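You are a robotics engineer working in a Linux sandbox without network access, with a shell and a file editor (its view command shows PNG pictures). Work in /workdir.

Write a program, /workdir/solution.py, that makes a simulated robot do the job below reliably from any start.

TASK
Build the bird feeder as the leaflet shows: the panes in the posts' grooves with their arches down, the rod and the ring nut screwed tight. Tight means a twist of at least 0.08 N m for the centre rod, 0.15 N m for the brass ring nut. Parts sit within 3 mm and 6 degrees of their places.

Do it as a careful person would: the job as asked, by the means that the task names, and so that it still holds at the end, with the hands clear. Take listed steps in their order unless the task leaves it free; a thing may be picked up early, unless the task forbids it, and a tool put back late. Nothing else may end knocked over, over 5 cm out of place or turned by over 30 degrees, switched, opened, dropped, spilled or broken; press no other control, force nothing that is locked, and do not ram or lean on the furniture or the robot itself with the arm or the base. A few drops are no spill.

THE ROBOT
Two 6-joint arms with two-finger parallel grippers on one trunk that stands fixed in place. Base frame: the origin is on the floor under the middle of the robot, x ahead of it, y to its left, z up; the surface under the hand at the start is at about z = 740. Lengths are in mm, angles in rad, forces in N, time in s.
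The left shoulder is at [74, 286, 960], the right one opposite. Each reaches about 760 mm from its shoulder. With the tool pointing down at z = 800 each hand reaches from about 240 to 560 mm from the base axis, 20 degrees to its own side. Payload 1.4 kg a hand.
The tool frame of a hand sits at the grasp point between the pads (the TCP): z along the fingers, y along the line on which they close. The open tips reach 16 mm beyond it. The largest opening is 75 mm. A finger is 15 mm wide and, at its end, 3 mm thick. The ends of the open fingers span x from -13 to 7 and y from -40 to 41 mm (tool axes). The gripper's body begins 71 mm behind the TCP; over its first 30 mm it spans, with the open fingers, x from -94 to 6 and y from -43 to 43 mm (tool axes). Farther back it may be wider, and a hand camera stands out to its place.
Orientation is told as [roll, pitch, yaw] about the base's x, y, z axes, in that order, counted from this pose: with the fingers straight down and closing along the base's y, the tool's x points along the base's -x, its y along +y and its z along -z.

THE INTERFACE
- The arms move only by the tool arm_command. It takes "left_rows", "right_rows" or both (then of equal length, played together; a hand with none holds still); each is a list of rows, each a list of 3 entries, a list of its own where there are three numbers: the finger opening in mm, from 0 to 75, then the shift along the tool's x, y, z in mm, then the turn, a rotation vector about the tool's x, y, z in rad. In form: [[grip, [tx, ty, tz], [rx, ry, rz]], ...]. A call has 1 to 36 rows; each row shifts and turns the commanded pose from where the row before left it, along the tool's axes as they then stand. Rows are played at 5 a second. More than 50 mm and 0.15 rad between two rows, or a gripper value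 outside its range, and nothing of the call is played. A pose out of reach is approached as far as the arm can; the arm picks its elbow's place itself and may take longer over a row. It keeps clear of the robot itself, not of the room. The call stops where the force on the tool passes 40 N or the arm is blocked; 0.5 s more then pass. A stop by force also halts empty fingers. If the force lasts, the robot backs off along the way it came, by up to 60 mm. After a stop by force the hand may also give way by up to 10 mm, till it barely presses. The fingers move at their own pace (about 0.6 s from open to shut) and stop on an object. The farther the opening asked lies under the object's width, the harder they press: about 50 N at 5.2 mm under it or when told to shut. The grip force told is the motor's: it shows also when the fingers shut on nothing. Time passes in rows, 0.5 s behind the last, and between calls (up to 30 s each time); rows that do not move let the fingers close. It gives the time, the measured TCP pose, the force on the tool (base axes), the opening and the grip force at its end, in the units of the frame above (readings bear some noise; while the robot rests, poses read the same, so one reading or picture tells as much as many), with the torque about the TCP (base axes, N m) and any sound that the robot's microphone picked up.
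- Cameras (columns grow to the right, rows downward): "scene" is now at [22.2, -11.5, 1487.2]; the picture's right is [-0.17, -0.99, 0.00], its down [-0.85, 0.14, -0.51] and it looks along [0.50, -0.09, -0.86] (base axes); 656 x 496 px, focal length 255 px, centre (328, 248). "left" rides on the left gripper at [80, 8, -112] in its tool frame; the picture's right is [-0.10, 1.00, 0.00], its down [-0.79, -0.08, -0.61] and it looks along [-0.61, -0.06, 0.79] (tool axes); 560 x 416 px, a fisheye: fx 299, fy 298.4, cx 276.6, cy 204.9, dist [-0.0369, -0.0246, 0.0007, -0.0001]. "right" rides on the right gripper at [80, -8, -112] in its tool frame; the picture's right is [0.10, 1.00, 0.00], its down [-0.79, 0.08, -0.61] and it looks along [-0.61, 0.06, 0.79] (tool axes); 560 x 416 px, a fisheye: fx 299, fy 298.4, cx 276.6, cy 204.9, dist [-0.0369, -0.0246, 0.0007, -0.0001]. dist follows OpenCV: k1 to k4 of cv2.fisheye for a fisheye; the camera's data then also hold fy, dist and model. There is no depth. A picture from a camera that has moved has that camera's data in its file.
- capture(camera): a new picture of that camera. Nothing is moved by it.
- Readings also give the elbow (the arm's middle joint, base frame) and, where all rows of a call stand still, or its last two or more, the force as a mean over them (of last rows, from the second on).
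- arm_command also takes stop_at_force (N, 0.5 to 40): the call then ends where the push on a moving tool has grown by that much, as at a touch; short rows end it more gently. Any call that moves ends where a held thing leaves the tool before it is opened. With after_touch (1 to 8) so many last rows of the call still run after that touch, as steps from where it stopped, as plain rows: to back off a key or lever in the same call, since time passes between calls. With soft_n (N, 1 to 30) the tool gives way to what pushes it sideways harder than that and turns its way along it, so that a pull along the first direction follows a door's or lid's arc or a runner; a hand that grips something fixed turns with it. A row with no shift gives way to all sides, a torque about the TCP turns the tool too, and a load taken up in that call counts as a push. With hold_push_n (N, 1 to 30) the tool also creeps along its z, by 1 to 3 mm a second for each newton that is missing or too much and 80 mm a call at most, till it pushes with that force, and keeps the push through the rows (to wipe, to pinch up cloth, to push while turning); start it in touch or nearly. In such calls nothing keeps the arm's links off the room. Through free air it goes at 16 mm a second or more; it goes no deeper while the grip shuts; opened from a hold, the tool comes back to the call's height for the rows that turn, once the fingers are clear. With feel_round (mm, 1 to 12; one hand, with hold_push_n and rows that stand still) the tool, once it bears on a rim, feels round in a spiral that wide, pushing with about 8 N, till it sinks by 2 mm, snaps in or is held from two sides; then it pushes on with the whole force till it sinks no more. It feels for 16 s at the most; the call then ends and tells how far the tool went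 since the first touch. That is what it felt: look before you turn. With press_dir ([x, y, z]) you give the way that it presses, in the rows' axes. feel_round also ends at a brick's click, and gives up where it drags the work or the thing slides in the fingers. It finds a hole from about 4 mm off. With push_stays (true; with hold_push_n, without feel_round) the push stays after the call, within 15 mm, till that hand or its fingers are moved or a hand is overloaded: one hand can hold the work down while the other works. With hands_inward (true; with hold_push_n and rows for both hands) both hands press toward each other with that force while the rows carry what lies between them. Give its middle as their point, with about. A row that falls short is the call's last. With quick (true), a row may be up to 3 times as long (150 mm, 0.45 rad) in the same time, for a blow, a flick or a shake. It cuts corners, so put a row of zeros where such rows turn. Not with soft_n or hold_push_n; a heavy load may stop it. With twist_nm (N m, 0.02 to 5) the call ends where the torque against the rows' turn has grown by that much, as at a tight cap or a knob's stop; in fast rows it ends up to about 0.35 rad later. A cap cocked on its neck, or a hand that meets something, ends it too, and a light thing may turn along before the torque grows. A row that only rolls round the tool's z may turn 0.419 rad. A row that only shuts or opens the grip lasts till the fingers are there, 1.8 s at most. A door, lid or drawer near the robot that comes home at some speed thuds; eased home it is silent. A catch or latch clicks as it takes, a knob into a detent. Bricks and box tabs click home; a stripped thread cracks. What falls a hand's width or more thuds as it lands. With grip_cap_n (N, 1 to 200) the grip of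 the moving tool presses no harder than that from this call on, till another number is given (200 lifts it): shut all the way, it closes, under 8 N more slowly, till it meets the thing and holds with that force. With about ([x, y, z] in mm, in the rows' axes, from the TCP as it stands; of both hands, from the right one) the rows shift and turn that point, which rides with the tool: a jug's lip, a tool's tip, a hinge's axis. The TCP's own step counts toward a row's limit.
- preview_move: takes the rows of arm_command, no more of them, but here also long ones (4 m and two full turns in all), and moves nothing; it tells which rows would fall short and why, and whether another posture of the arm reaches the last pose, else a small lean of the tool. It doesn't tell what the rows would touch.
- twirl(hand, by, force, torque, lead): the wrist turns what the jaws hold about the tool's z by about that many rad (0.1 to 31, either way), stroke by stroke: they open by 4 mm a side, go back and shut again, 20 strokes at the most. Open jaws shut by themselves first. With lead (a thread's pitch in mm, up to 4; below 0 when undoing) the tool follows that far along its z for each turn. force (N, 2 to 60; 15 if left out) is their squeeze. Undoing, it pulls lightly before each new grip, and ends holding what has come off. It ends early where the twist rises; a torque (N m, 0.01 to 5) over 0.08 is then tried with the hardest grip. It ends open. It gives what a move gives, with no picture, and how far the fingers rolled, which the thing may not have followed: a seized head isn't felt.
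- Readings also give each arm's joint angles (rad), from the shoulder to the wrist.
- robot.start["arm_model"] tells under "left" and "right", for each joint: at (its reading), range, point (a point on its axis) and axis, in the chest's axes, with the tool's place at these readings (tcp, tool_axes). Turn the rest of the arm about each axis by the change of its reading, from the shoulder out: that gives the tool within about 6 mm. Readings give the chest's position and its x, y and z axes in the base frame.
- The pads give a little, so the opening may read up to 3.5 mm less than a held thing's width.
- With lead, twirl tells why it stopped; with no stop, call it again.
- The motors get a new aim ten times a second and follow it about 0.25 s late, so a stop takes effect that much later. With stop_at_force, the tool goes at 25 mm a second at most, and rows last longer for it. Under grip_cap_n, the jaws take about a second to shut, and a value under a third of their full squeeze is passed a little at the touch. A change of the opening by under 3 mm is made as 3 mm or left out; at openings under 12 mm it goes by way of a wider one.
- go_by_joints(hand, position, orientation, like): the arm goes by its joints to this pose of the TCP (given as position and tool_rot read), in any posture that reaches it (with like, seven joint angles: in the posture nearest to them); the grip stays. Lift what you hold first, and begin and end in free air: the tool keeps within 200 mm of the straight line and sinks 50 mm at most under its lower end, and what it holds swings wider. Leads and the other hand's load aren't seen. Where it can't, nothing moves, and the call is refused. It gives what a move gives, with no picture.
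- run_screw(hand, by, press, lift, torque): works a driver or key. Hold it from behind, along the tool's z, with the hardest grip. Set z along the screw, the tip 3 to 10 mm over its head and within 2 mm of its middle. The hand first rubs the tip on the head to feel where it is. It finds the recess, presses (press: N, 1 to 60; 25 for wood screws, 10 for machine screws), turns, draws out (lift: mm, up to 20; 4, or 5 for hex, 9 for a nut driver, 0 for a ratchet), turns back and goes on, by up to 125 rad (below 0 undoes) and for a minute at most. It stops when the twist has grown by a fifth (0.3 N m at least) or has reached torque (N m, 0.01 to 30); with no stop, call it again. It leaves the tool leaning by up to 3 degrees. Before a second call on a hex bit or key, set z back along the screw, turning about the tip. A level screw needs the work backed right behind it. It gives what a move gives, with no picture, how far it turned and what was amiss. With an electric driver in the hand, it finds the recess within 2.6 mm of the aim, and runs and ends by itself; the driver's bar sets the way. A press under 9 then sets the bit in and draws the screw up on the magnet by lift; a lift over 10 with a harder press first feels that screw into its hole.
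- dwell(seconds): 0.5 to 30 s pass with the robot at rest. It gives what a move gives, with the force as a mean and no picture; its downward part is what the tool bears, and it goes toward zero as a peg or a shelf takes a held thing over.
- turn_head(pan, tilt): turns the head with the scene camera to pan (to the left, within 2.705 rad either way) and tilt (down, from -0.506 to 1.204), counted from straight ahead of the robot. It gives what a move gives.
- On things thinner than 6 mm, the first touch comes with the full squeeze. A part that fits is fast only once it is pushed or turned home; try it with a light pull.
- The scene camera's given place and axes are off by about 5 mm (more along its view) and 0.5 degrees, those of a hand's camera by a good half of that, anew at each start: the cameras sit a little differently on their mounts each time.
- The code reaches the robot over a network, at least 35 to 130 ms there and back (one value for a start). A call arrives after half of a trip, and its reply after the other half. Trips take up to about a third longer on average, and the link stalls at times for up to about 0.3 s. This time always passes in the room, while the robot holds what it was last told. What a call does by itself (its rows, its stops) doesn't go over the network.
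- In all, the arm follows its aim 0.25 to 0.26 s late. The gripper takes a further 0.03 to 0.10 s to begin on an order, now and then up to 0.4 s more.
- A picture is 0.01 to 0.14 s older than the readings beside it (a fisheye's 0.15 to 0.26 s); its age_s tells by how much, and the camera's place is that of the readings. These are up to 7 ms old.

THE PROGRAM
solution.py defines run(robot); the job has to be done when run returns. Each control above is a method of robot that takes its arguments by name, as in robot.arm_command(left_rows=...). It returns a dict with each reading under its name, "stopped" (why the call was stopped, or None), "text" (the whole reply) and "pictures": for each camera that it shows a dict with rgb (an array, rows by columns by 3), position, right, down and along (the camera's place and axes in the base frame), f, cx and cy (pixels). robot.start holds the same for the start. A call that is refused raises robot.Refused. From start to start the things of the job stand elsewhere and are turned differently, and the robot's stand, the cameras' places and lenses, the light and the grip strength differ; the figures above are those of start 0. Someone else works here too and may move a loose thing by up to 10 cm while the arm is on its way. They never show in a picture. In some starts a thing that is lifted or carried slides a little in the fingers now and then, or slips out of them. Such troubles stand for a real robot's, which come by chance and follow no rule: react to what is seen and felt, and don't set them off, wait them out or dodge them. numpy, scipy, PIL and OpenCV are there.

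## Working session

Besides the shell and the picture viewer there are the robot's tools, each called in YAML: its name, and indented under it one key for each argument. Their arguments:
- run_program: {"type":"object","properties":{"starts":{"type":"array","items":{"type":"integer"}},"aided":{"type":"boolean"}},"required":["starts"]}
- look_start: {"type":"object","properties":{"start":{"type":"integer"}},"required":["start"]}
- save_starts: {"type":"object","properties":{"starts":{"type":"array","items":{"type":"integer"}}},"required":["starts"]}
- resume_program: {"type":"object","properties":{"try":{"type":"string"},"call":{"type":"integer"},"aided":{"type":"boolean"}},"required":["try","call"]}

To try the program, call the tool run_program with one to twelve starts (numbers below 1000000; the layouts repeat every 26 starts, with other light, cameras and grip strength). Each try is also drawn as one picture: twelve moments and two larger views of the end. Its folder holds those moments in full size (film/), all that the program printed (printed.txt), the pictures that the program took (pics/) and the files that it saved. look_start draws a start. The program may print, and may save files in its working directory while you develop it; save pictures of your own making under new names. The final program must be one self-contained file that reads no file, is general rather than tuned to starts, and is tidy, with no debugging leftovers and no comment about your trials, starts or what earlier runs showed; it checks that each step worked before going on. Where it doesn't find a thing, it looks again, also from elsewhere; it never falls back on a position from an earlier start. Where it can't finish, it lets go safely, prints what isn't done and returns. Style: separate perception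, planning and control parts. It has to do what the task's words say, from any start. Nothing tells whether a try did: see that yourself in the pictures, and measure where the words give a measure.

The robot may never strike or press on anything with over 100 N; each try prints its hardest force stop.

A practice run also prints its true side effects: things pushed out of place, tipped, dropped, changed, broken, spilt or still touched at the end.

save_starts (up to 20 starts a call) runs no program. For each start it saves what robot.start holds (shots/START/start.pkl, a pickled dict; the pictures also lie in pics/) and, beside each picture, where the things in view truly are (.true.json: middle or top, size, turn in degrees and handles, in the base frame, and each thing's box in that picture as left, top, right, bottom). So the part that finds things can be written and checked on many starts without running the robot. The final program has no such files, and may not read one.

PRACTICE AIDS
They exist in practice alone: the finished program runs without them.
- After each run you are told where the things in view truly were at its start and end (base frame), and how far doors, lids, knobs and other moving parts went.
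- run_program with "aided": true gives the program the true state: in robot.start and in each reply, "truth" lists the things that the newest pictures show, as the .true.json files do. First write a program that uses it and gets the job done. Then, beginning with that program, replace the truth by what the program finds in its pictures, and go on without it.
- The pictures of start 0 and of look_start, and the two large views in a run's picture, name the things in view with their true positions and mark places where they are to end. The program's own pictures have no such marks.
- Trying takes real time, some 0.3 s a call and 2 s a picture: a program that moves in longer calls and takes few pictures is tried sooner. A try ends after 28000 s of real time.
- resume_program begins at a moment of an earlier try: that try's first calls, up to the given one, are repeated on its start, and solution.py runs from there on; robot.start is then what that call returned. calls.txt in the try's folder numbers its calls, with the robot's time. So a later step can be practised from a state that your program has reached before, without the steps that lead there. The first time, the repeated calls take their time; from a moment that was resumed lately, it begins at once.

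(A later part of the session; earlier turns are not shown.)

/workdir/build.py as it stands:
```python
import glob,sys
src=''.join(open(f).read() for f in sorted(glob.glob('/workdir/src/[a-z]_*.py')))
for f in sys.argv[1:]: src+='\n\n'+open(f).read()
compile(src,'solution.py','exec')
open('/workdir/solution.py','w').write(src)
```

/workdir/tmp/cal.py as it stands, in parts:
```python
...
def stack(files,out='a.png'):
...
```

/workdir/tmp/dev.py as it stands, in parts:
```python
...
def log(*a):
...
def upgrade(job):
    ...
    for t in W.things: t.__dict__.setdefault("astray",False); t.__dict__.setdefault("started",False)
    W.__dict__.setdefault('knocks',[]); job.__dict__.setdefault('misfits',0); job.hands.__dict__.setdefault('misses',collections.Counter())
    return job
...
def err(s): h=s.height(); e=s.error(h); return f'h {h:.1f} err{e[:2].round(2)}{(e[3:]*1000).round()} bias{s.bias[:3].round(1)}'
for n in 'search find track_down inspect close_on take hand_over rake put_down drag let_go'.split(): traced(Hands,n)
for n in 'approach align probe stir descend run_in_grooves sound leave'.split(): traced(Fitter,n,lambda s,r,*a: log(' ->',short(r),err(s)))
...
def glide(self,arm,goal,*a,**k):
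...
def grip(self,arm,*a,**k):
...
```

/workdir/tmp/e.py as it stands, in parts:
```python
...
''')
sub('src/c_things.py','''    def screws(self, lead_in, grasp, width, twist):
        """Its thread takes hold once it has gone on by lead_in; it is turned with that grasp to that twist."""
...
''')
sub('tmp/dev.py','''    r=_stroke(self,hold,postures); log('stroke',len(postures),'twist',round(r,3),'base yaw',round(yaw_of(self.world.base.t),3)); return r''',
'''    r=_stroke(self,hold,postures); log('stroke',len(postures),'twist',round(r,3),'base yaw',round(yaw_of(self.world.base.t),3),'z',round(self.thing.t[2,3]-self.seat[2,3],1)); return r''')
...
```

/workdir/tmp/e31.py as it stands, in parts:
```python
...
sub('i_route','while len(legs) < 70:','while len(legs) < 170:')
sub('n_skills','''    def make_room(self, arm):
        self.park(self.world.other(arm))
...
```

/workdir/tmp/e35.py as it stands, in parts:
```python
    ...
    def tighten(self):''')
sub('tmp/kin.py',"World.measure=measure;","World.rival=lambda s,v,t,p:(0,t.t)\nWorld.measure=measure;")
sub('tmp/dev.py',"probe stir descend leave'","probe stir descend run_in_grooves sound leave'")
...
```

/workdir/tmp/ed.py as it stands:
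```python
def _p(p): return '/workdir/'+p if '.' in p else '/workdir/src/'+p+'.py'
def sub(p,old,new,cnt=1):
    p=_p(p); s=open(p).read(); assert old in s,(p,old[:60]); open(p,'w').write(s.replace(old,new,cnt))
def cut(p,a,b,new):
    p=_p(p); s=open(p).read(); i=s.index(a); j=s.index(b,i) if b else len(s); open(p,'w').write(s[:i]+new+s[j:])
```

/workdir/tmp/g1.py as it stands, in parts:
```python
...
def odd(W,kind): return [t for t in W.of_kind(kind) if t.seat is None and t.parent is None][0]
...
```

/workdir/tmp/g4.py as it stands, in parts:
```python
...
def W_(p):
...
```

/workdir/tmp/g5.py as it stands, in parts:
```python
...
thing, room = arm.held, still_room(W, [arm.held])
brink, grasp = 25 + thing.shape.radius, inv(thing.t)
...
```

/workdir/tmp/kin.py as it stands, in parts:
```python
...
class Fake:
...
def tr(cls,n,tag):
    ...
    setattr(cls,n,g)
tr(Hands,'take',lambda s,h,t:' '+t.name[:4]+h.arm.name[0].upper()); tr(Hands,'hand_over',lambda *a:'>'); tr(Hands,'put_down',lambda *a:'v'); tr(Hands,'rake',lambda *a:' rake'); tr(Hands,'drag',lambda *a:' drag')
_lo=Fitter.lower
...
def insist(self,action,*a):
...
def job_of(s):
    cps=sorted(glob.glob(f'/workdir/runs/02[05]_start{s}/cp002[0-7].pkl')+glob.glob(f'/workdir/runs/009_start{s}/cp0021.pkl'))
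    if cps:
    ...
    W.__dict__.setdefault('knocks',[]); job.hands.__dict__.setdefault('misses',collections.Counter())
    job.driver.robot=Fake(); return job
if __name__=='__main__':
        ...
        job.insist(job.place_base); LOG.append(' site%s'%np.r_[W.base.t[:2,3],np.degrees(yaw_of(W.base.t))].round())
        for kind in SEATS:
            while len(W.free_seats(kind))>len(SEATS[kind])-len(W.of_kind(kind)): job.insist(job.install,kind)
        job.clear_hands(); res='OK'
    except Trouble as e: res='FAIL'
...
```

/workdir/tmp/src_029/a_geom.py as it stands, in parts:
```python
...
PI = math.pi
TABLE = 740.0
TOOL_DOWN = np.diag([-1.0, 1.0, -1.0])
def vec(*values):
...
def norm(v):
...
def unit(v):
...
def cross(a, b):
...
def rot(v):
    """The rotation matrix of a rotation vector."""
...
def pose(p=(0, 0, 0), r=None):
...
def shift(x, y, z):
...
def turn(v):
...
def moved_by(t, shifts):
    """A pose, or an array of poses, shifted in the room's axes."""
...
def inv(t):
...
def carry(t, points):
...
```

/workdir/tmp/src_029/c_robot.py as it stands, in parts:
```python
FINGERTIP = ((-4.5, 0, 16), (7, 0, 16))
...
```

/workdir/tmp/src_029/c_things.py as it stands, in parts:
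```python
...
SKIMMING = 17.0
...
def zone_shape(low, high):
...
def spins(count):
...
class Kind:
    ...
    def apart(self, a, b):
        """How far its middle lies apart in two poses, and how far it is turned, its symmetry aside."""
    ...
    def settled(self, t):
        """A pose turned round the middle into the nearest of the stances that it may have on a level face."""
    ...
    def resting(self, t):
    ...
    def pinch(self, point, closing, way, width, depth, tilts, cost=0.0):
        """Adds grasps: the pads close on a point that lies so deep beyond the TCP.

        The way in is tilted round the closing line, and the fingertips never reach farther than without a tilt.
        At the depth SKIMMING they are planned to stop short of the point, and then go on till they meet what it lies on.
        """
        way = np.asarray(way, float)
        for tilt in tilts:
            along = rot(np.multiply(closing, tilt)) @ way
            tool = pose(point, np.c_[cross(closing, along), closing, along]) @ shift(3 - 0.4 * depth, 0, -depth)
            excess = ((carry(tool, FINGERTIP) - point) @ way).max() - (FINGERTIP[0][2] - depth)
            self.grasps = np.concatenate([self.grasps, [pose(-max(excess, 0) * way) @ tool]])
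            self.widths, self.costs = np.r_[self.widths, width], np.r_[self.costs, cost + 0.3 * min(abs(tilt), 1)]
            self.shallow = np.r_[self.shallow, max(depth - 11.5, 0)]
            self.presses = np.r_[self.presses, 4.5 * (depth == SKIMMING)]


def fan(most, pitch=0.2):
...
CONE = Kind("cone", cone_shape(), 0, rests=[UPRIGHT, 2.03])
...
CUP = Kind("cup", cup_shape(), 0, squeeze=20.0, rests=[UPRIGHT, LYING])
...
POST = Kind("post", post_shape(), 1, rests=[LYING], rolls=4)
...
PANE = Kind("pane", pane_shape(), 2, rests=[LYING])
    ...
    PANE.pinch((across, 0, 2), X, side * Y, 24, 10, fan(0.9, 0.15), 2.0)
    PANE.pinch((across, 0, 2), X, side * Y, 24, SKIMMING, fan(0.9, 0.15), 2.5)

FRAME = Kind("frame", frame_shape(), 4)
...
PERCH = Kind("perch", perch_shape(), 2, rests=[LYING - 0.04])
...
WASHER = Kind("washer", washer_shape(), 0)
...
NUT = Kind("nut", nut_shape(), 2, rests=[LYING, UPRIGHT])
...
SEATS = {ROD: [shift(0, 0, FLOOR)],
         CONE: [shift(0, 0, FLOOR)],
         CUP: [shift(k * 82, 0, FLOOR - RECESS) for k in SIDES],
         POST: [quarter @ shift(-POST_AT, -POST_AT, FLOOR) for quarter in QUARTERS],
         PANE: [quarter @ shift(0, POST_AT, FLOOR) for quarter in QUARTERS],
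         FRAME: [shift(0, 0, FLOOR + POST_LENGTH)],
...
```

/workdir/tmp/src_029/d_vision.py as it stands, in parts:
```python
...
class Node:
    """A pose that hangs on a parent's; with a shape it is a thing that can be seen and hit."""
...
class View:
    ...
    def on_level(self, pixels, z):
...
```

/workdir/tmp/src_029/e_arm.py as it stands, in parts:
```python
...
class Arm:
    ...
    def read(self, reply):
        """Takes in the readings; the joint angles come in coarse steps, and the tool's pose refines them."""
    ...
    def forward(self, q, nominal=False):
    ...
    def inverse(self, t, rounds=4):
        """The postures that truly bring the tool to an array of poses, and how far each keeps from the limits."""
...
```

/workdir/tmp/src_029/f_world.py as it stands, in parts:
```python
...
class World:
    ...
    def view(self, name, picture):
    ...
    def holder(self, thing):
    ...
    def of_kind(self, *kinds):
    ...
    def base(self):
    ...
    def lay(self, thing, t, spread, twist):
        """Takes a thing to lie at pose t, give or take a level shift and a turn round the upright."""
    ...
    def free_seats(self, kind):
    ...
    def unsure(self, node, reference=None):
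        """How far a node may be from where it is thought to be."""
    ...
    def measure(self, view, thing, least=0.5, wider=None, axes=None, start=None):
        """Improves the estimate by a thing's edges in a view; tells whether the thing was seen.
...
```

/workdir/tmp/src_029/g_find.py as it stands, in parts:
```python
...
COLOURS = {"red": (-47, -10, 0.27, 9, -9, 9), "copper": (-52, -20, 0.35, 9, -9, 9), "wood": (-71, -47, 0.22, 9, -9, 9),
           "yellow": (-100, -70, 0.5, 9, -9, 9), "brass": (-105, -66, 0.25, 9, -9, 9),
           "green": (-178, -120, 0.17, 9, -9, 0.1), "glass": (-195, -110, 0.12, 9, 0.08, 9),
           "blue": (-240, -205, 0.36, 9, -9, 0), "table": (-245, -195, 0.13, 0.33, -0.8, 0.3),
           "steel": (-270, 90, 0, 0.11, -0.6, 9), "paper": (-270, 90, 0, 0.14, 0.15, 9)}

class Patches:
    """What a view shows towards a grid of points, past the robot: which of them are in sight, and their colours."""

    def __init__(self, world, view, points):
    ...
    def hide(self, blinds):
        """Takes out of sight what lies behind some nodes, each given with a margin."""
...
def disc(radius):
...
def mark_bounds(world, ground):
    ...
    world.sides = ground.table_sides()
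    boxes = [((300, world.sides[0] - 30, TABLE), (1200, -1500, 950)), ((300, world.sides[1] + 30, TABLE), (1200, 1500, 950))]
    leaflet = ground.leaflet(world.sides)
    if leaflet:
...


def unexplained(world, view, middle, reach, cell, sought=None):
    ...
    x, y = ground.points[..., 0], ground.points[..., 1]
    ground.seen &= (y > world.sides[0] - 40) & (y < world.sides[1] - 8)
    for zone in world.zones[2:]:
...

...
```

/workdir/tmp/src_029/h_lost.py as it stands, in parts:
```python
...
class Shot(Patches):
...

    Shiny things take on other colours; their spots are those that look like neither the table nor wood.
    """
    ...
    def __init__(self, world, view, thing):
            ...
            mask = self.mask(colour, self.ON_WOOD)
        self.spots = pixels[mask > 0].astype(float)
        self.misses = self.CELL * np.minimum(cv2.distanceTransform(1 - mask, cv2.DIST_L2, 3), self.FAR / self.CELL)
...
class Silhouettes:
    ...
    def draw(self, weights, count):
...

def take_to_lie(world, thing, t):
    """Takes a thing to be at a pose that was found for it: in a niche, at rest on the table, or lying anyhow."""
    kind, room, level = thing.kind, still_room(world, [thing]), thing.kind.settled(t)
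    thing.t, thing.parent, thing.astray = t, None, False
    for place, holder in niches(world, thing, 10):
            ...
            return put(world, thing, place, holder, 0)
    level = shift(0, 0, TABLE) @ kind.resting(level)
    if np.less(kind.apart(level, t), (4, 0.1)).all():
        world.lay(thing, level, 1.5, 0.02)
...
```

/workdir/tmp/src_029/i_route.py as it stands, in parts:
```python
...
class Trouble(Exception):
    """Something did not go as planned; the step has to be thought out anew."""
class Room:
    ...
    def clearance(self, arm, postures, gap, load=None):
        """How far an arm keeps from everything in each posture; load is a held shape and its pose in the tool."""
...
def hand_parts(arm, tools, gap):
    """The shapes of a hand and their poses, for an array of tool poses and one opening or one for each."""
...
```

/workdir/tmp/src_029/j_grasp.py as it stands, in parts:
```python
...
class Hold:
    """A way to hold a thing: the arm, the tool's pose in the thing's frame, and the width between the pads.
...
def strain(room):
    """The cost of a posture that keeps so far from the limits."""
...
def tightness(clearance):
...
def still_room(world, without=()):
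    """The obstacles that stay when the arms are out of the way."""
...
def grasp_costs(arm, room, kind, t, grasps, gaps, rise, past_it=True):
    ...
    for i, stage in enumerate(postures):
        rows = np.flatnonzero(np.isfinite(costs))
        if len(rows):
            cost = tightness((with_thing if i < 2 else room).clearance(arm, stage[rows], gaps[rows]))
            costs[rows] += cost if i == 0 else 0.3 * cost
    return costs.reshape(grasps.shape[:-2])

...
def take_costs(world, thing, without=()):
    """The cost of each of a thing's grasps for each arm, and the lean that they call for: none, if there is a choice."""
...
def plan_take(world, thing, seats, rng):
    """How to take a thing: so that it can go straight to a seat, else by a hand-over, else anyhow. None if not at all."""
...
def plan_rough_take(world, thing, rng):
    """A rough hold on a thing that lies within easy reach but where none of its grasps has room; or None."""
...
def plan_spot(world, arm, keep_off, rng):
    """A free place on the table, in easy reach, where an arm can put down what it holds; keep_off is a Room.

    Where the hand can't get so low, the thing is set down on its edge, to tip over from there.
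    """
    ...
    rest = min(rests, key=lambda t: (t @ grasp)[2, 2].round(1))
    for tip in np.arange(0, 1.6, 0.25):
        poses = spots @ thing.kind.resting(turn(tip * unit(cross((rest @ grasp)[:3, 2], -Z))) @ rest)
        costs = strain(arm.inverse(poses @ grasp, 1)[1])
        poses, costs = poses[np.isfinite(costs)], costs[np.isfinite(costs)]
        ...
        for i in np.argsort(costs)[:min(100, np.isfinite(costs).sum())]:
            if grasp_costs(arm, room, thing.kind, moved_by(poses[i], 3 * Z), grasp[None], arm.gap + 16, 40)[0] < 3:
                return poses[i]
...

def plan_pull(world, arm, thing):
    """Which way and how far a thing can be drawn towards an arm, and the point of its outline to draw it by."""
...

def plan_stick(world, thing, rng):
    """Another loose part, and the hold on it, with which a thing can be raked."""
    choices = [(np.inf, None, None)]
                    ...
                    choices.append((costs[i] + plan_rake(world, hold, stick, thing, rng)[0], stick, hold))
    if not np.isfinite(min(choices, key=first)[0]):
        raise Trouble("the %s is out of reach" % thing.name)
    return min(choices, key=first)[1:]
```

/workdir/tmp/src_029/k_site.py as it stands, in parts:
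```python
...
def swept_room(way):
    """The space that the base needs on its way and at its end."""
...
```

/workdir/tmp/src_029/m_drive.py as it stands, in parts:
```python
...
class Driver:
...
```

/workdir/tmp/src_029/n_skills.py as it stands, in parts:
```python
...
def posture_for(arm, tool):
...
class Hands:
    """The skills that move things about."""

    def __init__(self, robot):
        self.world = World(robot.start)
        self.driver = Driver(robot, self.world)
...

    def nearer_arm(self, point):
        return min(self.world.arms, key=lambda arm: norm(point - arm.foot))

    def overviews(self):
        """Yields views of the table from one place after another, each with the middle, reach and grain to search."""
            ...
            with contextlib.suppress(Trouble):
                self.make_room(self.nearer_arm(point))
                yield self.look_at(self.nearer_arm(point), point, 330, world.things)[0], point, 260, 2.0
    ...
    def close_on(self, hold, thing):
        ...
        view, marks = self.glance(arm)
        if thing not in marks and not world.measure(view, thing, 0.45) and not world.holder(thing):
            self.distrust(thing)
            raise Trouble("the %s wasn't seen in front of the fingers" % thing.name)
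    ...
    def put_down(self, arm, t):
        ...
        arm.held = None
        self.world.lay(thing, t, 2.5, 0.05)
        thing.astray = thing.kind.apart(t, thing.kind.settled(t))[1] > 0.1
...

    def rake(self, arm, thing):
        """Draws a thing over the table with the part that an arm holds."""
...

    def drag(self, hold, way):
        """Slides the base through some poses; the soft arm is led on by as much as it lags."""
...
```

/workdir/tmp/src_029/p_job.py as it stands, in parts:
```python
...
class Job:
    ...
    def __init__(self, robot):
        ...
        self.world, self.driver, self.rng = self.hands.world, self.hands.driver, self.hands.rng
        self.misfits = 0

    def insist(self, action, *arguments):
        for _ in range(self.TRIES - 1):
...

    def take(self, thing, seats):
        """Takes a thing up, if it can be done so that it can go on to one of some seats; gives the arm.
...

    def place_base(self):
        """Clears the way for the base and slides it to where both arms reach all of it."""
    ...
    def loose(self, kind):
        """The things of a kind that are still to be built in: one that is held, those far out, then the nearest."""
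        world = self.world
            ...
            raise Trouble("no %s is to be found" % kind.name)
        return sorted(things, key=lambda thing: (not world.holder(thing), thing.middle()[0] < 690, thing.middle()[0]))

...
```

```bash
cd /workdir/tmp; cat > e30.py <<'E'
from ed import *
# 1 skims
cut('c_things','        The way in is tilted round the closing line, and','            self.widths, self.costs =','''        The way in is tilted round the closing line, and the fingertips never reach farther than without a tilt.
        At the depth SKIMMING their foremost part is set over the point, and then goes on till it meets what that lies on.
        """
        way = np.asarray(way, float)
        for tilt in tilts:
            along = rot(np.multiply(closing, tilt)) @ way
            tool = pose(point, np.c_[cross(closing, along), closing, along]) @ shift(3 - 0.4 * depth, 0, -depth)
            tips = carry(tool, FINGERTIP) - point
            excess = max((tips @ way).max() - (FINGERTIP[0][2] - depth), 0) * way
            if depth == SKIMMING:
                excess += cross(way, cross(np.average(tips, 0, np.exp(tips @ way / 1.5)), way))
            self.grasps = np.concatenate([self.grasps, [pose(-excess) @ tool]])
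''')
sub('c_things','PANE.pinch((across, 0, 2), X, side * Y, 24, SKIMMING, fan(0.9, 0.15), 2.5)','PANE.pinch((across, 0, 3.5), X, side * Y, 24, SKIMMING, fan(0.9, 0.15), 2.5)')
# 4 verge
sub('g_find','''

class Patches:''','''
VERGE = 125.0  # So much of the table that adjoins on the right is bare; a part that is dropped may come to lie there.


class Patches:''')
sub('g_find','''    boxes = [((300, world.sides[0] - 30, TABLE), (1200, -1500, 950)), ((300, world.sides[1] + 30, TABLE), (1200, 1500, 950))]
''','''    boxes = [((300, world.sides[0] - VERGE, TABLE), (1200, -1500, 950)),
             ((300, world.sides[1] + 30, TABLE), (1200, 1500, 950))]
''')
sub('g_find','(y > world.sides[0] - 40) &','(y > world.sides[0] - VERGE + 15) &')
# 5 shot
cut('h_lost','    Shiny things take on other colours;','        self.spots =','''    Shiny things take on other colours; their spots are those that look like neither the tables nor wood.
    """

    CELL, FAR, UNSEEN = 2, 10.0, 0.3
    ON_WOOD = {**COLOURS, "red": (-43, -5, 0.33, 9, -9, 9), "copper": (-53, -10, 0.55, 9, -9, 9),
               "brass": (-105, -66, 0.5, 9, -9, 9)}
    BACKGROUND = {"table": (-236, -195, 0.13, 0.39, -9, 9), "wood": (-82, -25, 0.17, 9, -9, 9),
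                  "shade": (-270, 90, 0, 0.39, -9, -1.2)}
    UNLIKE = {"red": ("wood", "glass", "green"), "copper": ("wood", "glass", "green"), "brass": ("wood", "glass", "green"),
              "yellow": ("wood", "glass", "green"), "wood": ("glass", "green")}

    def __init__(self, world, view, thing):
        pixels = np.stack(np.meshgrid(*(np.arange(0, n, self.CELL) for n in view.size)), -1)
        super().__init__(world, view, view.on_level(pixels, TABLE))
        colour, x, y = thing.shape.colour, self.points[..., 0], self.points[..., 1]
        others = [(other, min(world.unsure(other, view.node), 6)) for other in world.things if other is not thing]
        alike = [pair for pair in others if pair[0].shape.colour not in self.UNLIKE.get(colour, ["wood"])]
        self.hide([(zone, 0) for zone in world.zones] + alike)
        self.seen &= (y > world.sides[0] - VERGE) & (y < world.sides[1] - 8) & (x > 0) & (x < 850)
        if colour in ("steel", "blue"):
            grey = np.clip(100 * self.light + 128, 0, 255).astype(np.uint8)
            verge = (y < world.sides[0] + 15) & (cv2.absdiff(grey, cv2.medianBlur(grey, 35)) < 15)
            mask = self.seen & ~np.any([verge] + [self.mask(name, self.BACKGROUND) for name in self.BACKGROUND], 0)
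            mask = cv2.morphologyEx(mask.view(np.uint8), cv2.MORPH_OPEN, disc(1))
        else:
            mask = self.mask(colour, self.ON_WOOD)
        self.hide([pair for pair in others if pair not in alike and pair[0].shape.colour != "wood"])
''')
# 6
sub('n_skills','''        if thing not in marks and not world.measure(view, thing, 0.45) and not world.holder(thing):
''','''        least = max(0.45 - 0.12 * self.misses[thing], 0.2)
        if thing not in marks and not world.measure(view, thing, least) and not world.holder(thing):
''')
# 7
sub('j_grasp','''    Where the hand can't get so low, the thing is set down on its edge, to tip over from there.''','''    Where the hand can't get so low, the thing is let go just over the table, or set on its edge to tip over from there.''')
sub('j_grasp','''    for tip in np.arange(0, 1.6, 0.25):
        poses = spots @ thing.kind.resting(turn(tip * unit(cross((rest @ grasp)[:3, 2], -Z))) @ rest)
''','''    for tip, rise in itertools.product(np.arange(0, 1.6, 0.25), (0, 4)):
        poses = spots @ pose(rise * Z) @ thing.kind.resting(turn(tip * unit(cross((rest @ grasp)[:3, 2], -Z))) @ rest)
''')
sub('n_skills','self.world.lay(thing, t, 2.5, 0.05)','self.world.lay(thing, on_table(thing.kind, t), 2.5, 0.05)')
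sub('h_lost','''    kind, room, level = thing.kind, still_room(world, [thing]), thing.kind.settled(t)
''','''    kind, room, level = thing.kind, still_room(world, [thing]), on_table(thing.kind, thing.kind.settled(t))
''')
sub('h_lost','''    level = shift(0, 0, TABLE) @ kind.resting(level)
''','')
sub('h_lost','def take_to_lie(','''def on_table(kind, t):
    return shift(0, 0, TABLE) @ kind.resting(t)


def take_to_lie(''')
# 2 draw
cut('j_grasp','def plan_pull(','def plan_stick(','''def nearer_arm(world, point):
    return min(world.arms, key=lambda arm: norm(point - arm.foot))


def plan_pull(world, arm, thing):
    """The way over the table to where an arm gets at a thing more easily: not too far out, and clear of others."""
    room, t = still_room(world, [thing]), thing.world()
    pulls = (spins(24)[:, None, :3, 0] * vec(25, 45, 70, 100, 130)[:, None]).reshape(-1, 3)
    gaps = np.array([room.gaps(thing.shape, moved_by(t, share * pulls)) for share in np.linspace(0, 1, 9)])
    ends = thing.middle() + pulls
    costs = np.abs(np.linalg.norm((ends - arm.foot)[:, :2], axis=1) - 380) + 0.3 * np.linalg.norm(pulls, axis=1) - 4 * gaps[-1]
    costs += 30 * np.maximum(np.minimum(gaps[0], 9) - 1 - gaps.min(0), 0)
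    costs += np.maximum((280, world.sides[0] + 40) - ends[:, :2], 0).sum(1)
    return pulls[costs.argmin()]


def leaning_tools(arm, point, leans, count, rng):
    """Tool poses that lean from an arm towards a point, by an angle in some range, and are rolled anyhow."""
    angles = rng.uniform((-0.6, -leans[1], -PI), (0.6, -leans[0], PI), (count, 3))
    angles[:, 0] += math.atan2(*(point - arm.foot)[1::-1])
    tools = np.tile(pose(), (count, 1, 1))
    tools[:, :3, :3] = Rotation.from_euler("ZYZ", angles).as_matrix() @ TOOL_DOWN
    return tools


def plan_draw(world, arm, thing, rng):
    """How the tips of a shut hand press on a thing and draw it along: (cost, the tool's first pose, its way)."""
    way, beads, count = plan_pull(world, arm, thing), carry(thing.world(), thing.shape.beads[:, :3]), 1500
    places = np.linalg.norm((beads - beads.mean(0))[:, :2], axis=1) / 10 + (beads[:, 2].max() - beads[:, 2]) / 2
    chosen = rng.choice(np.argsort(places)[:40], count)
    tools = leaning_tools(arm, thing.middle(), (0.0, 1.15), count, rng)
    tips = np.array(FINGERTIP) @ tools[:, :3, :3].transpose(0, 2, 1)
    tools[:, :3, 3] = beads[chosen] - tips[np.arange(count), tips[..., 2].argmin(1)]
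    postures, margins = arm.inverse([moved_by(tools, by) for by in (3 * Z, 30 * Z, 3 * Z + way / 2, 3 * Z + way)], 1)
    costs = strain(margins.min(0)) + places[chosen]
    rows = np.argsort(costs)[:min(150, np.isfinite(costs).sum())]
    if not len(rows):
        return np.inf, None, way
    room = still_room(world, [thing])
    costs = costs[rows] + 3 * tightness(np.min([room.clearance(arm, stage[rows], 0) for stage in postures], 0))
    return costs.min(), tools[rows[costs.argmin()]], way


def plan_rake(world, hold, stick, thing, rng):
    """How a part in a hand goes down behind a thing and draws it nearer: (cost, the tool's first pose, its way)."""
    arm, beads, count = hold.arm, stick.shape.beads, 600
    pull, outline = plan_pull(world, arm, thing), carry(thing.world(), thing.shape.beads[:, :3])
    back, load, middle = -unit(pull), (stick.shape, inv(hold.grasp)), outline.mean(0)
    behind = ((outline - middle) @ back + thing.shape.beads[:, 3])[np.abs(cross(outline - middle, back)[:, 2]) < 15]
    rear = middle + behind.max(initial=0) * back
    tools = leaning_tools(arm, rear, (0.4, 1.7), count, rng)
    points = carry(load[1], beads[:, :3]) @ tools[:, :3, :3].transpose(0, 2, 1)
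    low = (points[..., 2] - beads[:, 3]).argmin(1)
    tips = points[np.arange(count), low]
    tools[:, :3, 3] = vec(*rear[:2], TABLE + 2.5) + 12 * back + beads[low, 3:] * (back + Z) - tips
    way = pull - 12 * back
    postures, margins = arm.inverse([moved_by(tools, by) for by in (0 * Z, 30 * Z, way / 2, way)], 1)
    costs = strain(margins.min(0)) + np.maximum((points @ back).max(1) - tips @ back - 8, 0) / 10
    costs += (TABLE + 100 - tools[:, 2, 3]) / 40
    rows = np.argsort(costs)[:min(60, np.isfinite(costs).sum())]
    if not len(rows):
        return np.inf, None, way
    rooms = [still_room(world, [stick])] * 2 + [still_room(world, [stick, thing])] * 2
    clear = np.min([np.minimum(room.clearance(arm, stage[rows], hold.width) - 2, room.gaps(load[0], tool @ load[1]) - 3)
                    for room, stage, tool in zip(rooms, postures, arm.forward(postures[:, rows]))], 0)
    costs = costs[rows] + 3 * tightness(clear)
    return costs.min(), tools[rows[costs.argmin()]], way


''')
sub('j_grasp','''    """Another loose part, and the hold on it, with which a thing can be raked."""''','''    """Another loose part, and the hold on it, with which a thing can be raked; or None."""''')
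sub('j_grasp','''    if not np.isfinite(min(choices, key=first)[0]):
        raise Trouble("the %s is out of reach" % thing.name)
    return min(choices, key=first)[1:]
''','''    cost, stick, hold = min(choices, key=first)
    return (stick, hold) if np.isfinite(cost) else None
''')
cut('n_skills','    def rake(','    def drag(','''    def draw(self, arm, thing, start, way):
        """Draws a thing over the table: with the part that an arm holds, or by pressing on it with its fingertips."""
        world, driver, before = self.world, self.driver, thing.middle()
        push = -Z * (0.0 if arm.held else self.PRESS)
        self.make_room(arm)
        if not arm.held:
            driver.grip(arm, 0, 20.0)
        driver.go(arm, posture_for(arm, moved_by(start, 30 * Z)))
        world.measure(self.glance(arm)[0], thing)
        start = moved_by(start, (thing.middle() - before) * (1, 1, 0))
        driver.glide_freely(arm, moved_by(start, 10 * Z), 8)
        try:
            driver.glide(arm, start, 6)
            driver.glide(arm, start, 6, push / 2)
            driver.glide(arm, moved_by(start, way), 8, push)
        finally:
            world.lay(thing, moved_by(thing.world(), 0.8 * way), 25.0, 0.5)
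            thing.astray = True
        driver.glide(arm, moved_by(arm.tool.world(), 45 * Z - 5 * unit(way)), 8)

''')
sub('n_skills','''    """The skills that move things about."""
''','''    """The skills that move things about."""

    PRESS = 4.0
''')
sub('n_skills','''    def nearer_arm(self, point):
        return min(self.world.arms, key=lambda arm: norm(point - arm.foot))

''','')
s=open('/workdir/src/n_skills.py').read().replace('self.nearer_arm(','nearer_arm(world, '); open('/workdir/src/n_skills.py','w').write(s)
cut('p_job','    def take(self, thing, seats):','    def place_base','''    def lift_out(self, thing):
        hold = height_of(thing) > 5 and plan_rough_take(self.world, thing, self.rng)
        if hold:
            self.hands.take(hold, thing)
            self.empty_hands()
            thing.astray = True
        return bool(hold)

    def draw_out(self, thing):
        arm = nearer_arm(self.world, thing.middle())
        cost, start, way = plan_draw(self.world, arm, thing, self.rng)
        if np.isfinite(cost) and not thing.parent:
            self.hands.draw(arm, thing, start, way)
        return thing.astray

    def rake_out(self, thing):
        world, plan = self.world, height_of(thing) > 5 and plan_stick(self.world, thing, self.rng)
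        if plan:
            self.make_sure(plan[0])
            plan = plan_stick(world, thing, self.rng)
        if plan:
            stick, hold = plan
            self.hands.take(hold, stick)
            cost, start, way = plan_rake(world, Hold(hold.arm, inv(stick.t), hold.arm.gap), stick, thing, self.rng)
            if np.isfinite(cost):
                self.hands.draw(hold.arm, thing, start, way)
        return bool(plan)

    def take(self, thing, seats):
        """Takes a thing up, if it can be done so that it can go on to one of some seats; gives the arm.

        One that can't be gripped so where it lies is looked at anew if it may lean on something, and is then moved by
        one means after another: a rough hold, the fingertips, or another part as a rake.
        """
        world, means = self.world, 2 * [self.lift_out, self.draw_out, self.rake_out]
        for count in range(7):
            self.make_sure(thing)
            self.empty_hands()
            hold = plan_take(world, thing, seats, self.rng)
            if hold:
                self.hands.take(hold, thing)
                return hold.arm
            if count == 0 and thing.depth == 0 and still_room(world, [thing]).gaps(thing.shape, thing.world()[None])[0] < 3:
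                thing.astray = True
            elif not any(move(thing) for move in means[count // 2:][:3]):
                break
        self.put_off[thing] += 1
        raise Trouble("the %s is out of reach" % thing.name)

''')
sub('p_job','        self.misfits = 0\n\n    def insist','        self.misfits, self.put_off = 0, collections.Counter()\n\n    def insist')
sub('p_job','''        """The things of a kind that are still to be built in: one that is held, those far out, then the nearest."""''','''        """The things of a kind that are still to be built in, in the order to take them.

        One that is held comes first and one that couldn't be got at last; far ones come while others can serve as rakes.
        """''')
sub('p_job','''        return sorted(things, key=lambda thing: (not world.holder(thing), thing.middle()[0] < 690, thing.middle()[0]))''','''        things.sort(key=lambda thing: (thing.middle()[0] < 690, thing.middle()[0]))
        return sorted(things, key=lambda thing: (not world.holder(thing), self.put_off[thing]))''')
sub('j_grasp','def nearer_arm(','''def height_of(thing):
    return carry(thing.world(), thing.shape.corners)[:, 2].max() - TABLE


def nearer_arm(''')
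sub('tmp/dev.py',"hand_over rake put_down","hand_over draw put_down")
sub('tmp/dev.py',"job.__dict__.setdefault('misfits',0);","job.__dict__.setdefault('misfits',0); job.__dict__.setdefault('put_off',collections.Counter())\n    if W.sides is not None: W.zones[0].shape=zone_shape((300,W.sides[0]-VERGE,TABLE),(1200,-1500,950))\n   ")
E
python3 e30.py; grep -n "nearer_arm" ../src/*.py; grep -n -A4 "def upgrade" dev.py; grep -n -A3 "put_off" dev.py; cat > g6.py <<'E'
from g4 import *
rng=np.random.default_rng(0); ims=[]
def tryit(W,th,label):
    W.zones[0].shape=zone_shape((300,W.sides[0]-VERGE,TABLE),(1200,-1500,950))
    arm=nearer_arm(W,th.middle()); t0=time.time(); c,s,way=plan_draw(W,arm,th,rng)
    print(label,th.name,th.middle().round(),'r %.0f'%norm((th.middle()-arm.foot)[:2]),'take',np.isfinite(take_costs(W,th)[0]).sum((1,2)),'draw %.2f'%c,s is not None and (s[:3,3].round(),s[:3,2].round(2)),way.round(),'%.1fs'%(time.time()-t0))
    ims.append(topview(W,[Node(moved_by(th.world(),way),None,th.shape)],label=label))
W=W_('12/cp0512.pkl'); tryit(W,max(W.of_kind(PERCH),key=lambda t:t.middle()[0]),'12 512')
W=W_('12/cp0957.pkl'); tryit(W,W.of_kind(WASHER)[0],'12 957')
W=W_('11/cp0475.pkl'); tryit(W,odd(W,POST),'11 475')
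for t in W.of_kind(PANE):
    if t.parent is None: tryit(W,t,'11 475')
W=W_('8/cp0390.pkl')
for t in W.of_kind(PANE):
    if t.parent is None: tryit(W,t,'8 390')
W=W_('10/cp0698.pkl'); a=W.right if W.right.held else W.left; print(plan_spot(W,a,swept_room(W.base.t[None]),rng))
ims+=[ims[0]*0]*(-len(ims)%3)
cv2.imwrite('o.png',cv2.resize(np.vstack([np.hstack(ims[i:i+3]) for i in range(0,len(ims),3)]),None,fx=.65,fy=.65,interpolation=cv2.INTER_AREA))
E
OMP_NUM_THREADS=1 python3 g6.py
```

```text
../src/j_grasp.py:286:def nearer_arm(world, point):
../src/n_skills.py:86:                self.make_room(nearer_arm(world, point))
../src/n_skills.py:87:                yield self.look_at(nearer_arm(world, point), point, 330, world.things)[0], point, 260, 2.0
../src/n_skills.py:103:                for view, _ in self.look_round(nearer_arm(world, thing.middle()), thing, distances, True):
../src/n_skills.py:113:        arm = arm or nearer_arm(world, thing.middle())
../src/p_job.py:61:        arm = nearer_arm(self.world, thing.middle())
76:def upgrade(job):
77-    W=job.world; W.__dict__.setdefault('refuted',[]); W.plate.shape=plate_shape()
78-    for a in W.arms: a.__dict__.setdefault('pinch',a.gap)
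79-    for t in W.things: t.__dict__.setdefault("astray",False); t.__dict__.setdefault("started",False)
80-    W.__dict__.setdefault('knocks',[]); job.__dict__.setdefault('misfits',0); job.__dict__.setdefault('put_off',collections.Counter())
80:    W.__dict__.setdefault('knocks',[]); job.__dict__.setdefault('misfits',0); job.__dict__.setdefault('put_off',collections.Counter())
81-    if W.sides is not None: W.zones[0].shape=zone_shape((300,W.sides[0]-VERGE,TABLE),(1200,-1500,950))
82-    job.hands.__dict__.setdefault('misses',collections.Counter())
83-    return job
12 512 perch [751. -91. 745.] r 722 take [0 0] draw inf (array([750., -85., 760.]), array([ 0.88,  0.08, -0.47])) [ -65. -113.    0.] 0.1s
12 957 washer [699. 548. 745.] r 686 take [0 0] draw 1.03 (array([691., 544., 764.]), array([ 0.57,  0.58, -0.58])) [ -65. -113.    0.] 0.1s
11 475 post [ 504. -128.  748.] r 477 take [0 0] draw 1.14 (array([ 491., -122.,  769.]), array([ 0.83, -0.13, -0.53])) [-70.   0.   0.] 0.2s
11 475 pane [513. 212. 742.] r 461 take [32  0] draw 1.25 (array([513., 214., 760.]), array([ 0.34, -0.15, -0.93])) [-6. 24.  0.] 0.3s
11 475 pane [ 447. -214.  770.] r 397 take [ 4 13] draw 1.35 (array([ 447., -218.,  788.]), array([ 0.19,  0.  , -0.98])) [-13. -22.   0.] 0.3s
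11 475 pane [ 185. -502.  742.] r 237 take [ 0 25] draw 1.75 (array([ 187., -497.,  759.]), array([ 0.01, -0.05, -1.  ])) [92. 92.  0.] 0.2s
11 475 pane [ 395. -502.  742.] r 391 take [0 7] draw 1.02 (array([ 400., -500.,  760.]), array([ 0.15, -0.1 , -0.98])) [ 0. 25.  0.] 0.2s
8 390 pane [276. 304. 742.] r 216 take [21  1] draw 1.71 (array([275., 298., 759.]), array([ 0.04, -0.03, -1.  ])) [18. 18.  0.] 0.3s
8 390 pane [ 269. -311.  742.] r 209 take [ 1 20] draw 1.77 (array([ 267., -319.,  759.]), array([ 0.02,  0.01, -1.  ])) [ -6. -24.   0.] 0.3s
8 390 pane [545.   3. 742.] r 569 take [9 5] draw 1.26 (array([542.,   9., 759.]), array([ 0.48, -0.48, -0.73])) [-26.  97.   0.] 0.2s
8 390 pane [ 518. -663.  741.] r 584 take [0 1] draw 1.45 (array([ 514., -663.,  760.]), array([ 0.12, -0.37, -0.92])) [ 0. 45.  0.] 0.2sTraceback (most recent call last):
  File "/workdir/tmp/g6.py", line 16, in <module>
    W=W_('10/cp0698.pkl'); a=W.right if W.right.held else W.left; print(plan_spot(W,a,swept_room(W.base.t[None]),rng))
                                                                        ~~~~~~~~~^^^^^^^^^^^^^^^^^^^^^^^^^^^^^^^^^^^^
  File "/workdir/tmp/_all.py", line 2328, in plan_spot
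    raise Trouble("no free place for the " + thing.name)
_all.Trouble: no free place for the perch
```

```bash
cd /workdir/tmp; cat g5.py; cat > g7.py <<'E'
from g4 import *
W=W_('10/cp0698.pkl'); arm=W.right if W.right.held else W.left; thing=arm.held; grasp=inv(thing.t); print(grasp.round(2),arm.gap)
rests = [rest @ spin for rest, _ in thing.kind.rests for spin in thing.kind.spins]
rest = min(rests, key=lambda t: (t @ grasp)[2, 2].round(1))
for tip in np.arange(0,1.6,.25):
    r=thing.kind.resting(turn(tip * unit(cross((rest @ grasp)[:3, 2], -Z))) @ rest); tool=r@grasp
    print(tip,tool[:3,2].round(2),[ (carry(p[0],s.corners)[:,2].min()).round(1) for s,p in hand_parts(arm,tool[None],arm.gap+16)])
E
OMP_NUM_THREADS=1 python3 g7.py
```

```text
from g4 import *
W=W_('10/cp0698.pkl'); arm=W.right; rng=np.random.default_rng(0); keep_off=swept_room(W.base.t[None])
thing, room = arm.held, still_room(W, [arm.held])
brink, grasp = 25 + thing.shape.radius, inv(thing.t)
spots = rng.uniform((215, W.sides[0] + brink, -PI), (620, W.sides[1] - brink, PI), (3000, 3))
spots = np.array([flat(x, y, TABLE, yaw) for x, y, yaw in spots])
rests = [rest @ spin for rest, _ in thing.kind.rests for spin in thing.kind.spins]
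rest = min(rests, key=lambda t: (t @ grasp)[2, 2].round(1)); print((rest@grasp).round(2))
for tip in np.arange(0, 1.6, 0.25):
    poses = spots @ thing.kind.resting(turn(tip * unit(cross((rest @ grasp)[:3, 2], -Z))) @ rest)
    costs = strain(arm.inverse(poses @ grasp, 1)[1]); poses=poses[np.isfinite(costs)]
    free = np.minimum(room.gaps(thing.shape, poses), keep_off.gaps(thing.shape, poses)); ok=poses[free>13]
    c=np.array([grasp_costs(arm, room, thing.kind, moved_by(t, 3 * Z), grasp[None], arm.gap + 16, 40)[0] for t in ok[:60]])
    tool=moved_by(ok[0],3*Z)@grasp; parts=hand_parts(arm,tool[None],arm.gap+16); me=Room([Node(moved_by(ok[0],3*Z),None,thing.shape)])
    print(tip,len(poses),len(ok),np.sort(c)[:3],[round(me.gaps_over_table(*p)[0],1) for p in parts])
[[  0.89  -0.     0.46 -53.6 ]
 [  0.46  -0.15  -0.88  11.19]
 [  0.07   0.99  -0.13  21.77]
 [  0.     0.     0.     1.  ]] 10.5
0.0 [ 0.46  0.1  -0.88] [np.float64(23.6), np.float64(113.1), np.float64(-0.7), np.float64(2.6)]
0.25 [ 0.24  0.05 -0.97] [np.float64(77.2), np.float64(152.0), np.float64(24.1), np.float64(25.8)]
0.5 [-0.01 -0.   -1.  ] [np.float64(125.3), np.float64(170.0), np.float64(47.3), np.float64(47.3)]
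0.75 [-0.25 -0.05 -0.97] [np.float64(136.9), np.float64(161.2), np.float64(64.8), np.float64(63.0)]
1.0 [-0.47 -0.1  -0.87] [np.float64(140.1), np.float64(142.5), np.float64(78.3), np.float64(75.0)]
1.25 [-0.67 -0.14 -0.73] [np.float64(134.8), np.float64(115.1), np.float64(87.1), np.float64(82.4)]
1.5 [-0.83 -0.18 -0.54] [np.float64(121.3), np.float64(79.0), np.float64(90.8), np.float64(85.0)]
```

```bash
cd /workdir/tmp; cat > e31.py <<'E'
from ed import *
sub('j_grasp','''the thing is let go just over the table, or set on its edge to tip over from there.''','''the thing is set down on its edge, to tip over from there.''')
sub('j_grasp','''    for tip, rise in itertools.product(np.arange(0, 1.6, 0.25), (0, 4)):
        poses = spots @ pose(rise * Z) @ thing''','''    for tip in np.arange(0, 1.6, 0.25):
        poses = spots @ thing''')
sub('j_grasp','grasp[None], arm.gap + 16, 40)[0] < 3:','grasp[None], arm.gap + 16, 40, False)[0] < 3:')
sub('n_skills','self.world.lay(thing, on_table(thing.kind, t), 2.5, 0.05)','self.world.lay(thing, t, 2.5, 0.05)')
sub('h_lost','''on_table(thing.kind, thing.kind.settled(t))''','''thing.kind.settled(t)''')
sub('h_lost','''def on_table(kind, t):
    return shift(0, 0, TABLE) @ kind.resting(t)


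''','')
sub('h_lost','''    if np.less(kind.apart(level, t), (4, 0.1)).all():''','''    level = shift(0, 0, TABLE) @ kind.resting(level)
    if np.less(kind.apart(level, t), (4, 0.1)).all():''')
sub('j_grasp','''    rows = np.argsort(costs)[:min(150, np.isfinite(costs).sum())]
    if not len(rows):
        return np.inf, None, way
    room = still_room(world, [thing])
''','''    rows = np.flatnonzero(np.isfinite(costs))
    if not len(rows):
        return np.inf, None, way
    room = still_room(world, [thing])
''')
E
python3 e31.py; OMP_NUM_THREADS=1 python3 g6.py
```

```text
12 512 perch [751. -91. 745.] r 722 take [0 0] draw inf (array([ 752., -102.,  759.]), array([ 0.64,  0.55, -0.55])) [ -65. -113.    0.] 0.1s
12 957 washer [699. 548. 745.] r 686 take [0 0] draw 1.03 (array([691., 544., 764.]), array([ 0.57,  0.58, -0.58])) [ -65. -113.    0.] 0.2s
11 475 post [ 504. -128.  748.] r 477 take [0 0] draw 1.14 (array([ 491., -122.,  769.]), array([ 0.83, -0.13, -0.53])) [-70.   0.   0.] 0.9s
11 475 pane [513. 212. 742.] r 461 take [32  0] draw 1.25 (array([513., 214., 760.]), array([ 0.34, -0.15, -0.93])) [-6. 24.  0.] 0.6s
11 475 pane [ 447. -214.  770.] r 397 take [ 4 13] draw 1.35 (array([ 447., -218.,  788.]), array([ 0.19,  0.  , -0.98])) [-13. -22.   0.] 0.7s
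11 475 pane [ 185. -502.  742.] r 237 take [ 0 25] draw 1.75 (array([ 187., -497.,  759.]), array([ 0.01, -0.05, -1.  ])) [92. 92.  0.] 0.2s
11 475 pane [ 395. -502.  742.] r 391 take [0 7] draw 1.02 (array([ 400., -500.,  760.]), array([ 0.15, -0.1 , -0.98])) [ 0. 25.  0.] 0.4s
8 390 pane [276. 304. 742.] r 216 take [21  1] draw 1.71 (array([275., 298., 759.]), array([ 0.04, -0.03, -1.  ])) [18. 18.  0.] 0.3s
8 390 pane [ 269. -311.  742.] r 209 take [ 1 20] draw 1.77 (array([ 267., -319.,  759.]), array([ 0.02,  0.01, -1.  ])) [ -6. -24.   0.] 0.3s
8 390 pane [545.   3. 742.] r 569 take [9 5] draw 1.26 (array([542.,   9., 759.]), array([ 0.48, -0.48, -0.73])) [-26.  97.   0.] 0.3s
8 390 pane [ 518. -663.  741.] r 584 take [0 1] draw 1.45 (array([ 514., -663.,  760.]), array([ 0.12, -0.37, -0.92])) [ 0. 45.  0.] 0.4s
[[  -0.99     0.006   -0.143  242.708]
 [  -0.143   -0.04     0.989 -250.881]
 [   0.       0.999    0.04   745.195]
 [   0.       0.       0.       1.   ]]
```

View /workdir/tmp/o.png

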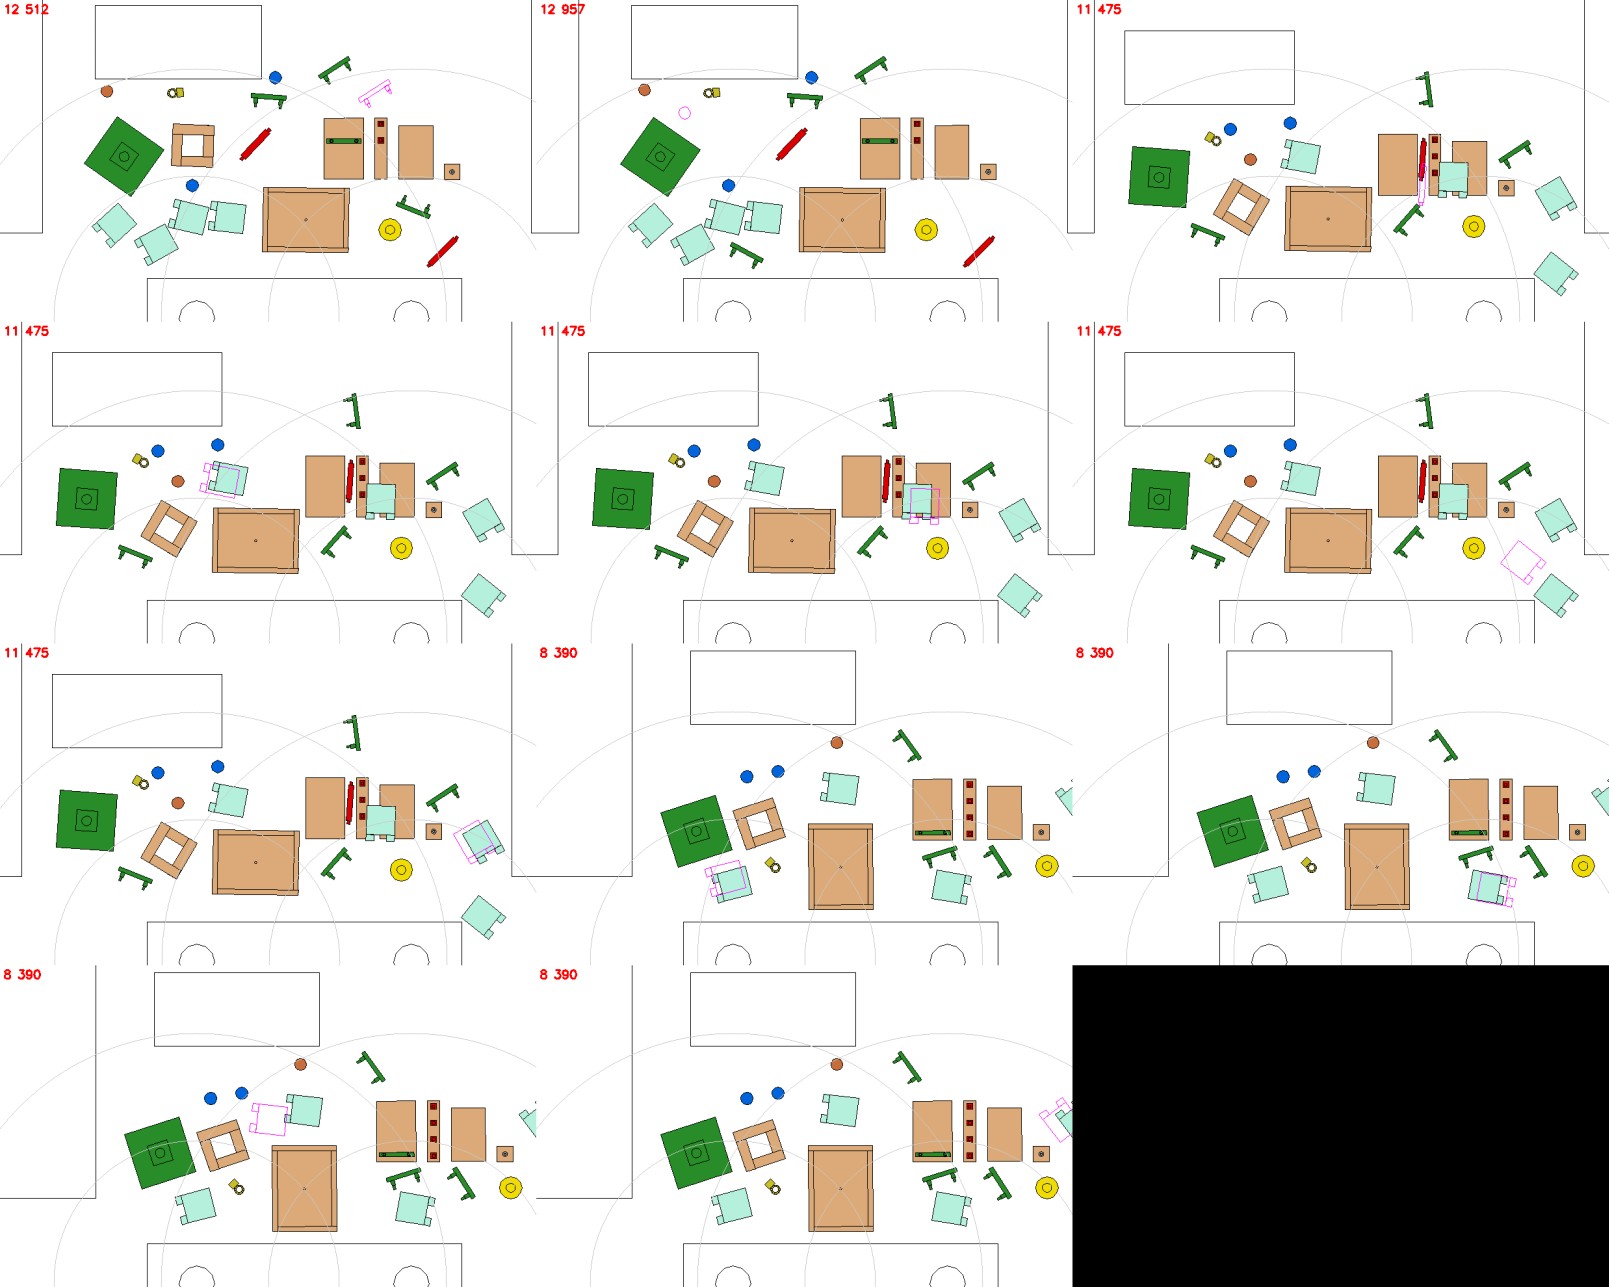

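```bash
cd /workdir/tmp; cat > e32.py <<'E'
from ed import *
sub('tmp/kin.py',"tr(Hands,'rake',lambda *a:' rake')","tr(Hands,'draw',lambda s,a,*b:' rake' if a.held else ' draw')")
sub('tmp/kin.py',"""        for kind in SEATS:
            while len(W.free_seats(kind))>len(SEATS[kind])-len(W.of_kind(kind)): job.insist(job.install,kind)
""","""        job.due=lambda: [k for k in SEATS if len(W.free_seats(k))>len(SEATS[k])-len(W.of_kind(k))]
        while job.due(): job.insist(job.advance)
""")
sub('tmp/kin.py',"    job.driver.robot=Fake(); return job","    job.misfits=0; job.put_off=collections.Counter(); W.zones[0].shape=zone_shape((300,W.sides[0]-VERGE,TABLE),(1200,-1500,950))\n    job.driver.robot=Fake(); return job")
sub('tmp/kin.py',"02[05]_start","02[0569]_start")
E
python3 e32.py; ls kinx.py; (OMP_NUM_THREADS=1 timeout 560 python3 kin.py 12 3 > k1.txt 2>&1 &  OMP_NUM_THREADS=1 timeout 560 python3 kin.py 10 4 > k2.txt 2>&1; wait); cat k1.txt k2.txt
```

```text
12 OK   percRv drag site[336.   0.  90.] rodR coneR cupL cupL postR postR postR postR>> paneR paneR paneR paneR>> framL draw percR> percR percR(blind) percL>(blind) roofL washL nutL> | sim 1081 cpu 57
3 OK   framLv cupLv drag site[322.  -0.  -0.] rodR coneR cupL(blind) cupL postR postR postR postR paneR paneR paneR paneR framL percR> draw percL>(blind) percR> percR roofL washL nutL> | sim 1035 cpu 57
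10 OK   framLv cupLv washLv drag site[336.   0.  90.] rodR coneR cupL cupL postR postR postR postR>> paneR paneR paneR paneR framL draw percR> percR percR>(blind) percR> roofL washL nutL | sim 1077 cpu 56
4 OK   framLv percRv drag site[336.   0.  90.] rodR coneR cupL cupR postR postR postR postR paneR paneR paneR paneR framL percR> percR percR> percR> roofL washL nutL> | sim 1016 cpu 65ls: cannot access 'kinx.py': No such file or directory
```

```bash
cd /workdir; cat > tmp/x11.py <<'E'
# draw drill
def script(job,resumed):
    Job.TRIES=3; W=job.world
    if not resumed: job.insist(job.begin)
    res=[]
    def one(th):
        job.make_sure(th); arm=nearer_arm(W,th.middle()); a=th.middle(); c,start,way=plan_draw(W,arm,th,job.rng)
        if not np.isfinite(c): return res.append(f'{th.name}:none')
        n=REC[0].n; job.hands.draw(arm,th,start,way); job.make_sure(th); d=th.middle()-a
        res.append(f'{th.name}@{n}:r{norm((a-arm.foot)[:2]):.0f},{d@unit(way):.0f}/{norm(way):.0f},side{cross(unit(way),d)[2]:.0f}')
    far=lambda k: max(W.of_kind(k),key=lambda t:norm(t.middle()-nearer_arm(W,t.middle()).foot))
    for k in [PERCH,PERCH,WASHER,NUT,CUP,CONE,FRAME,PANE,POST]:
        try:
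            if k in (PANE,POST):
                th=job.loose(k)[0]; arm=job.take(th,[]); job.hands.make_room(arm)
                p=plan_spot(W,arm,swept_room(W.base.t[None]),job.rng); job.hands.put_down(arm,p); th.astray=True; one(th)
            else: th=far(k)
            one(th)
        except Exception as e: log(traceback.format_exc()); res.append(f'{k.name}:{e}')
    print(' '.join(res))
E
python3 build.py tmp/rec.py tmp/dev.py tmp/x11.py
```

```text
(no output)
```

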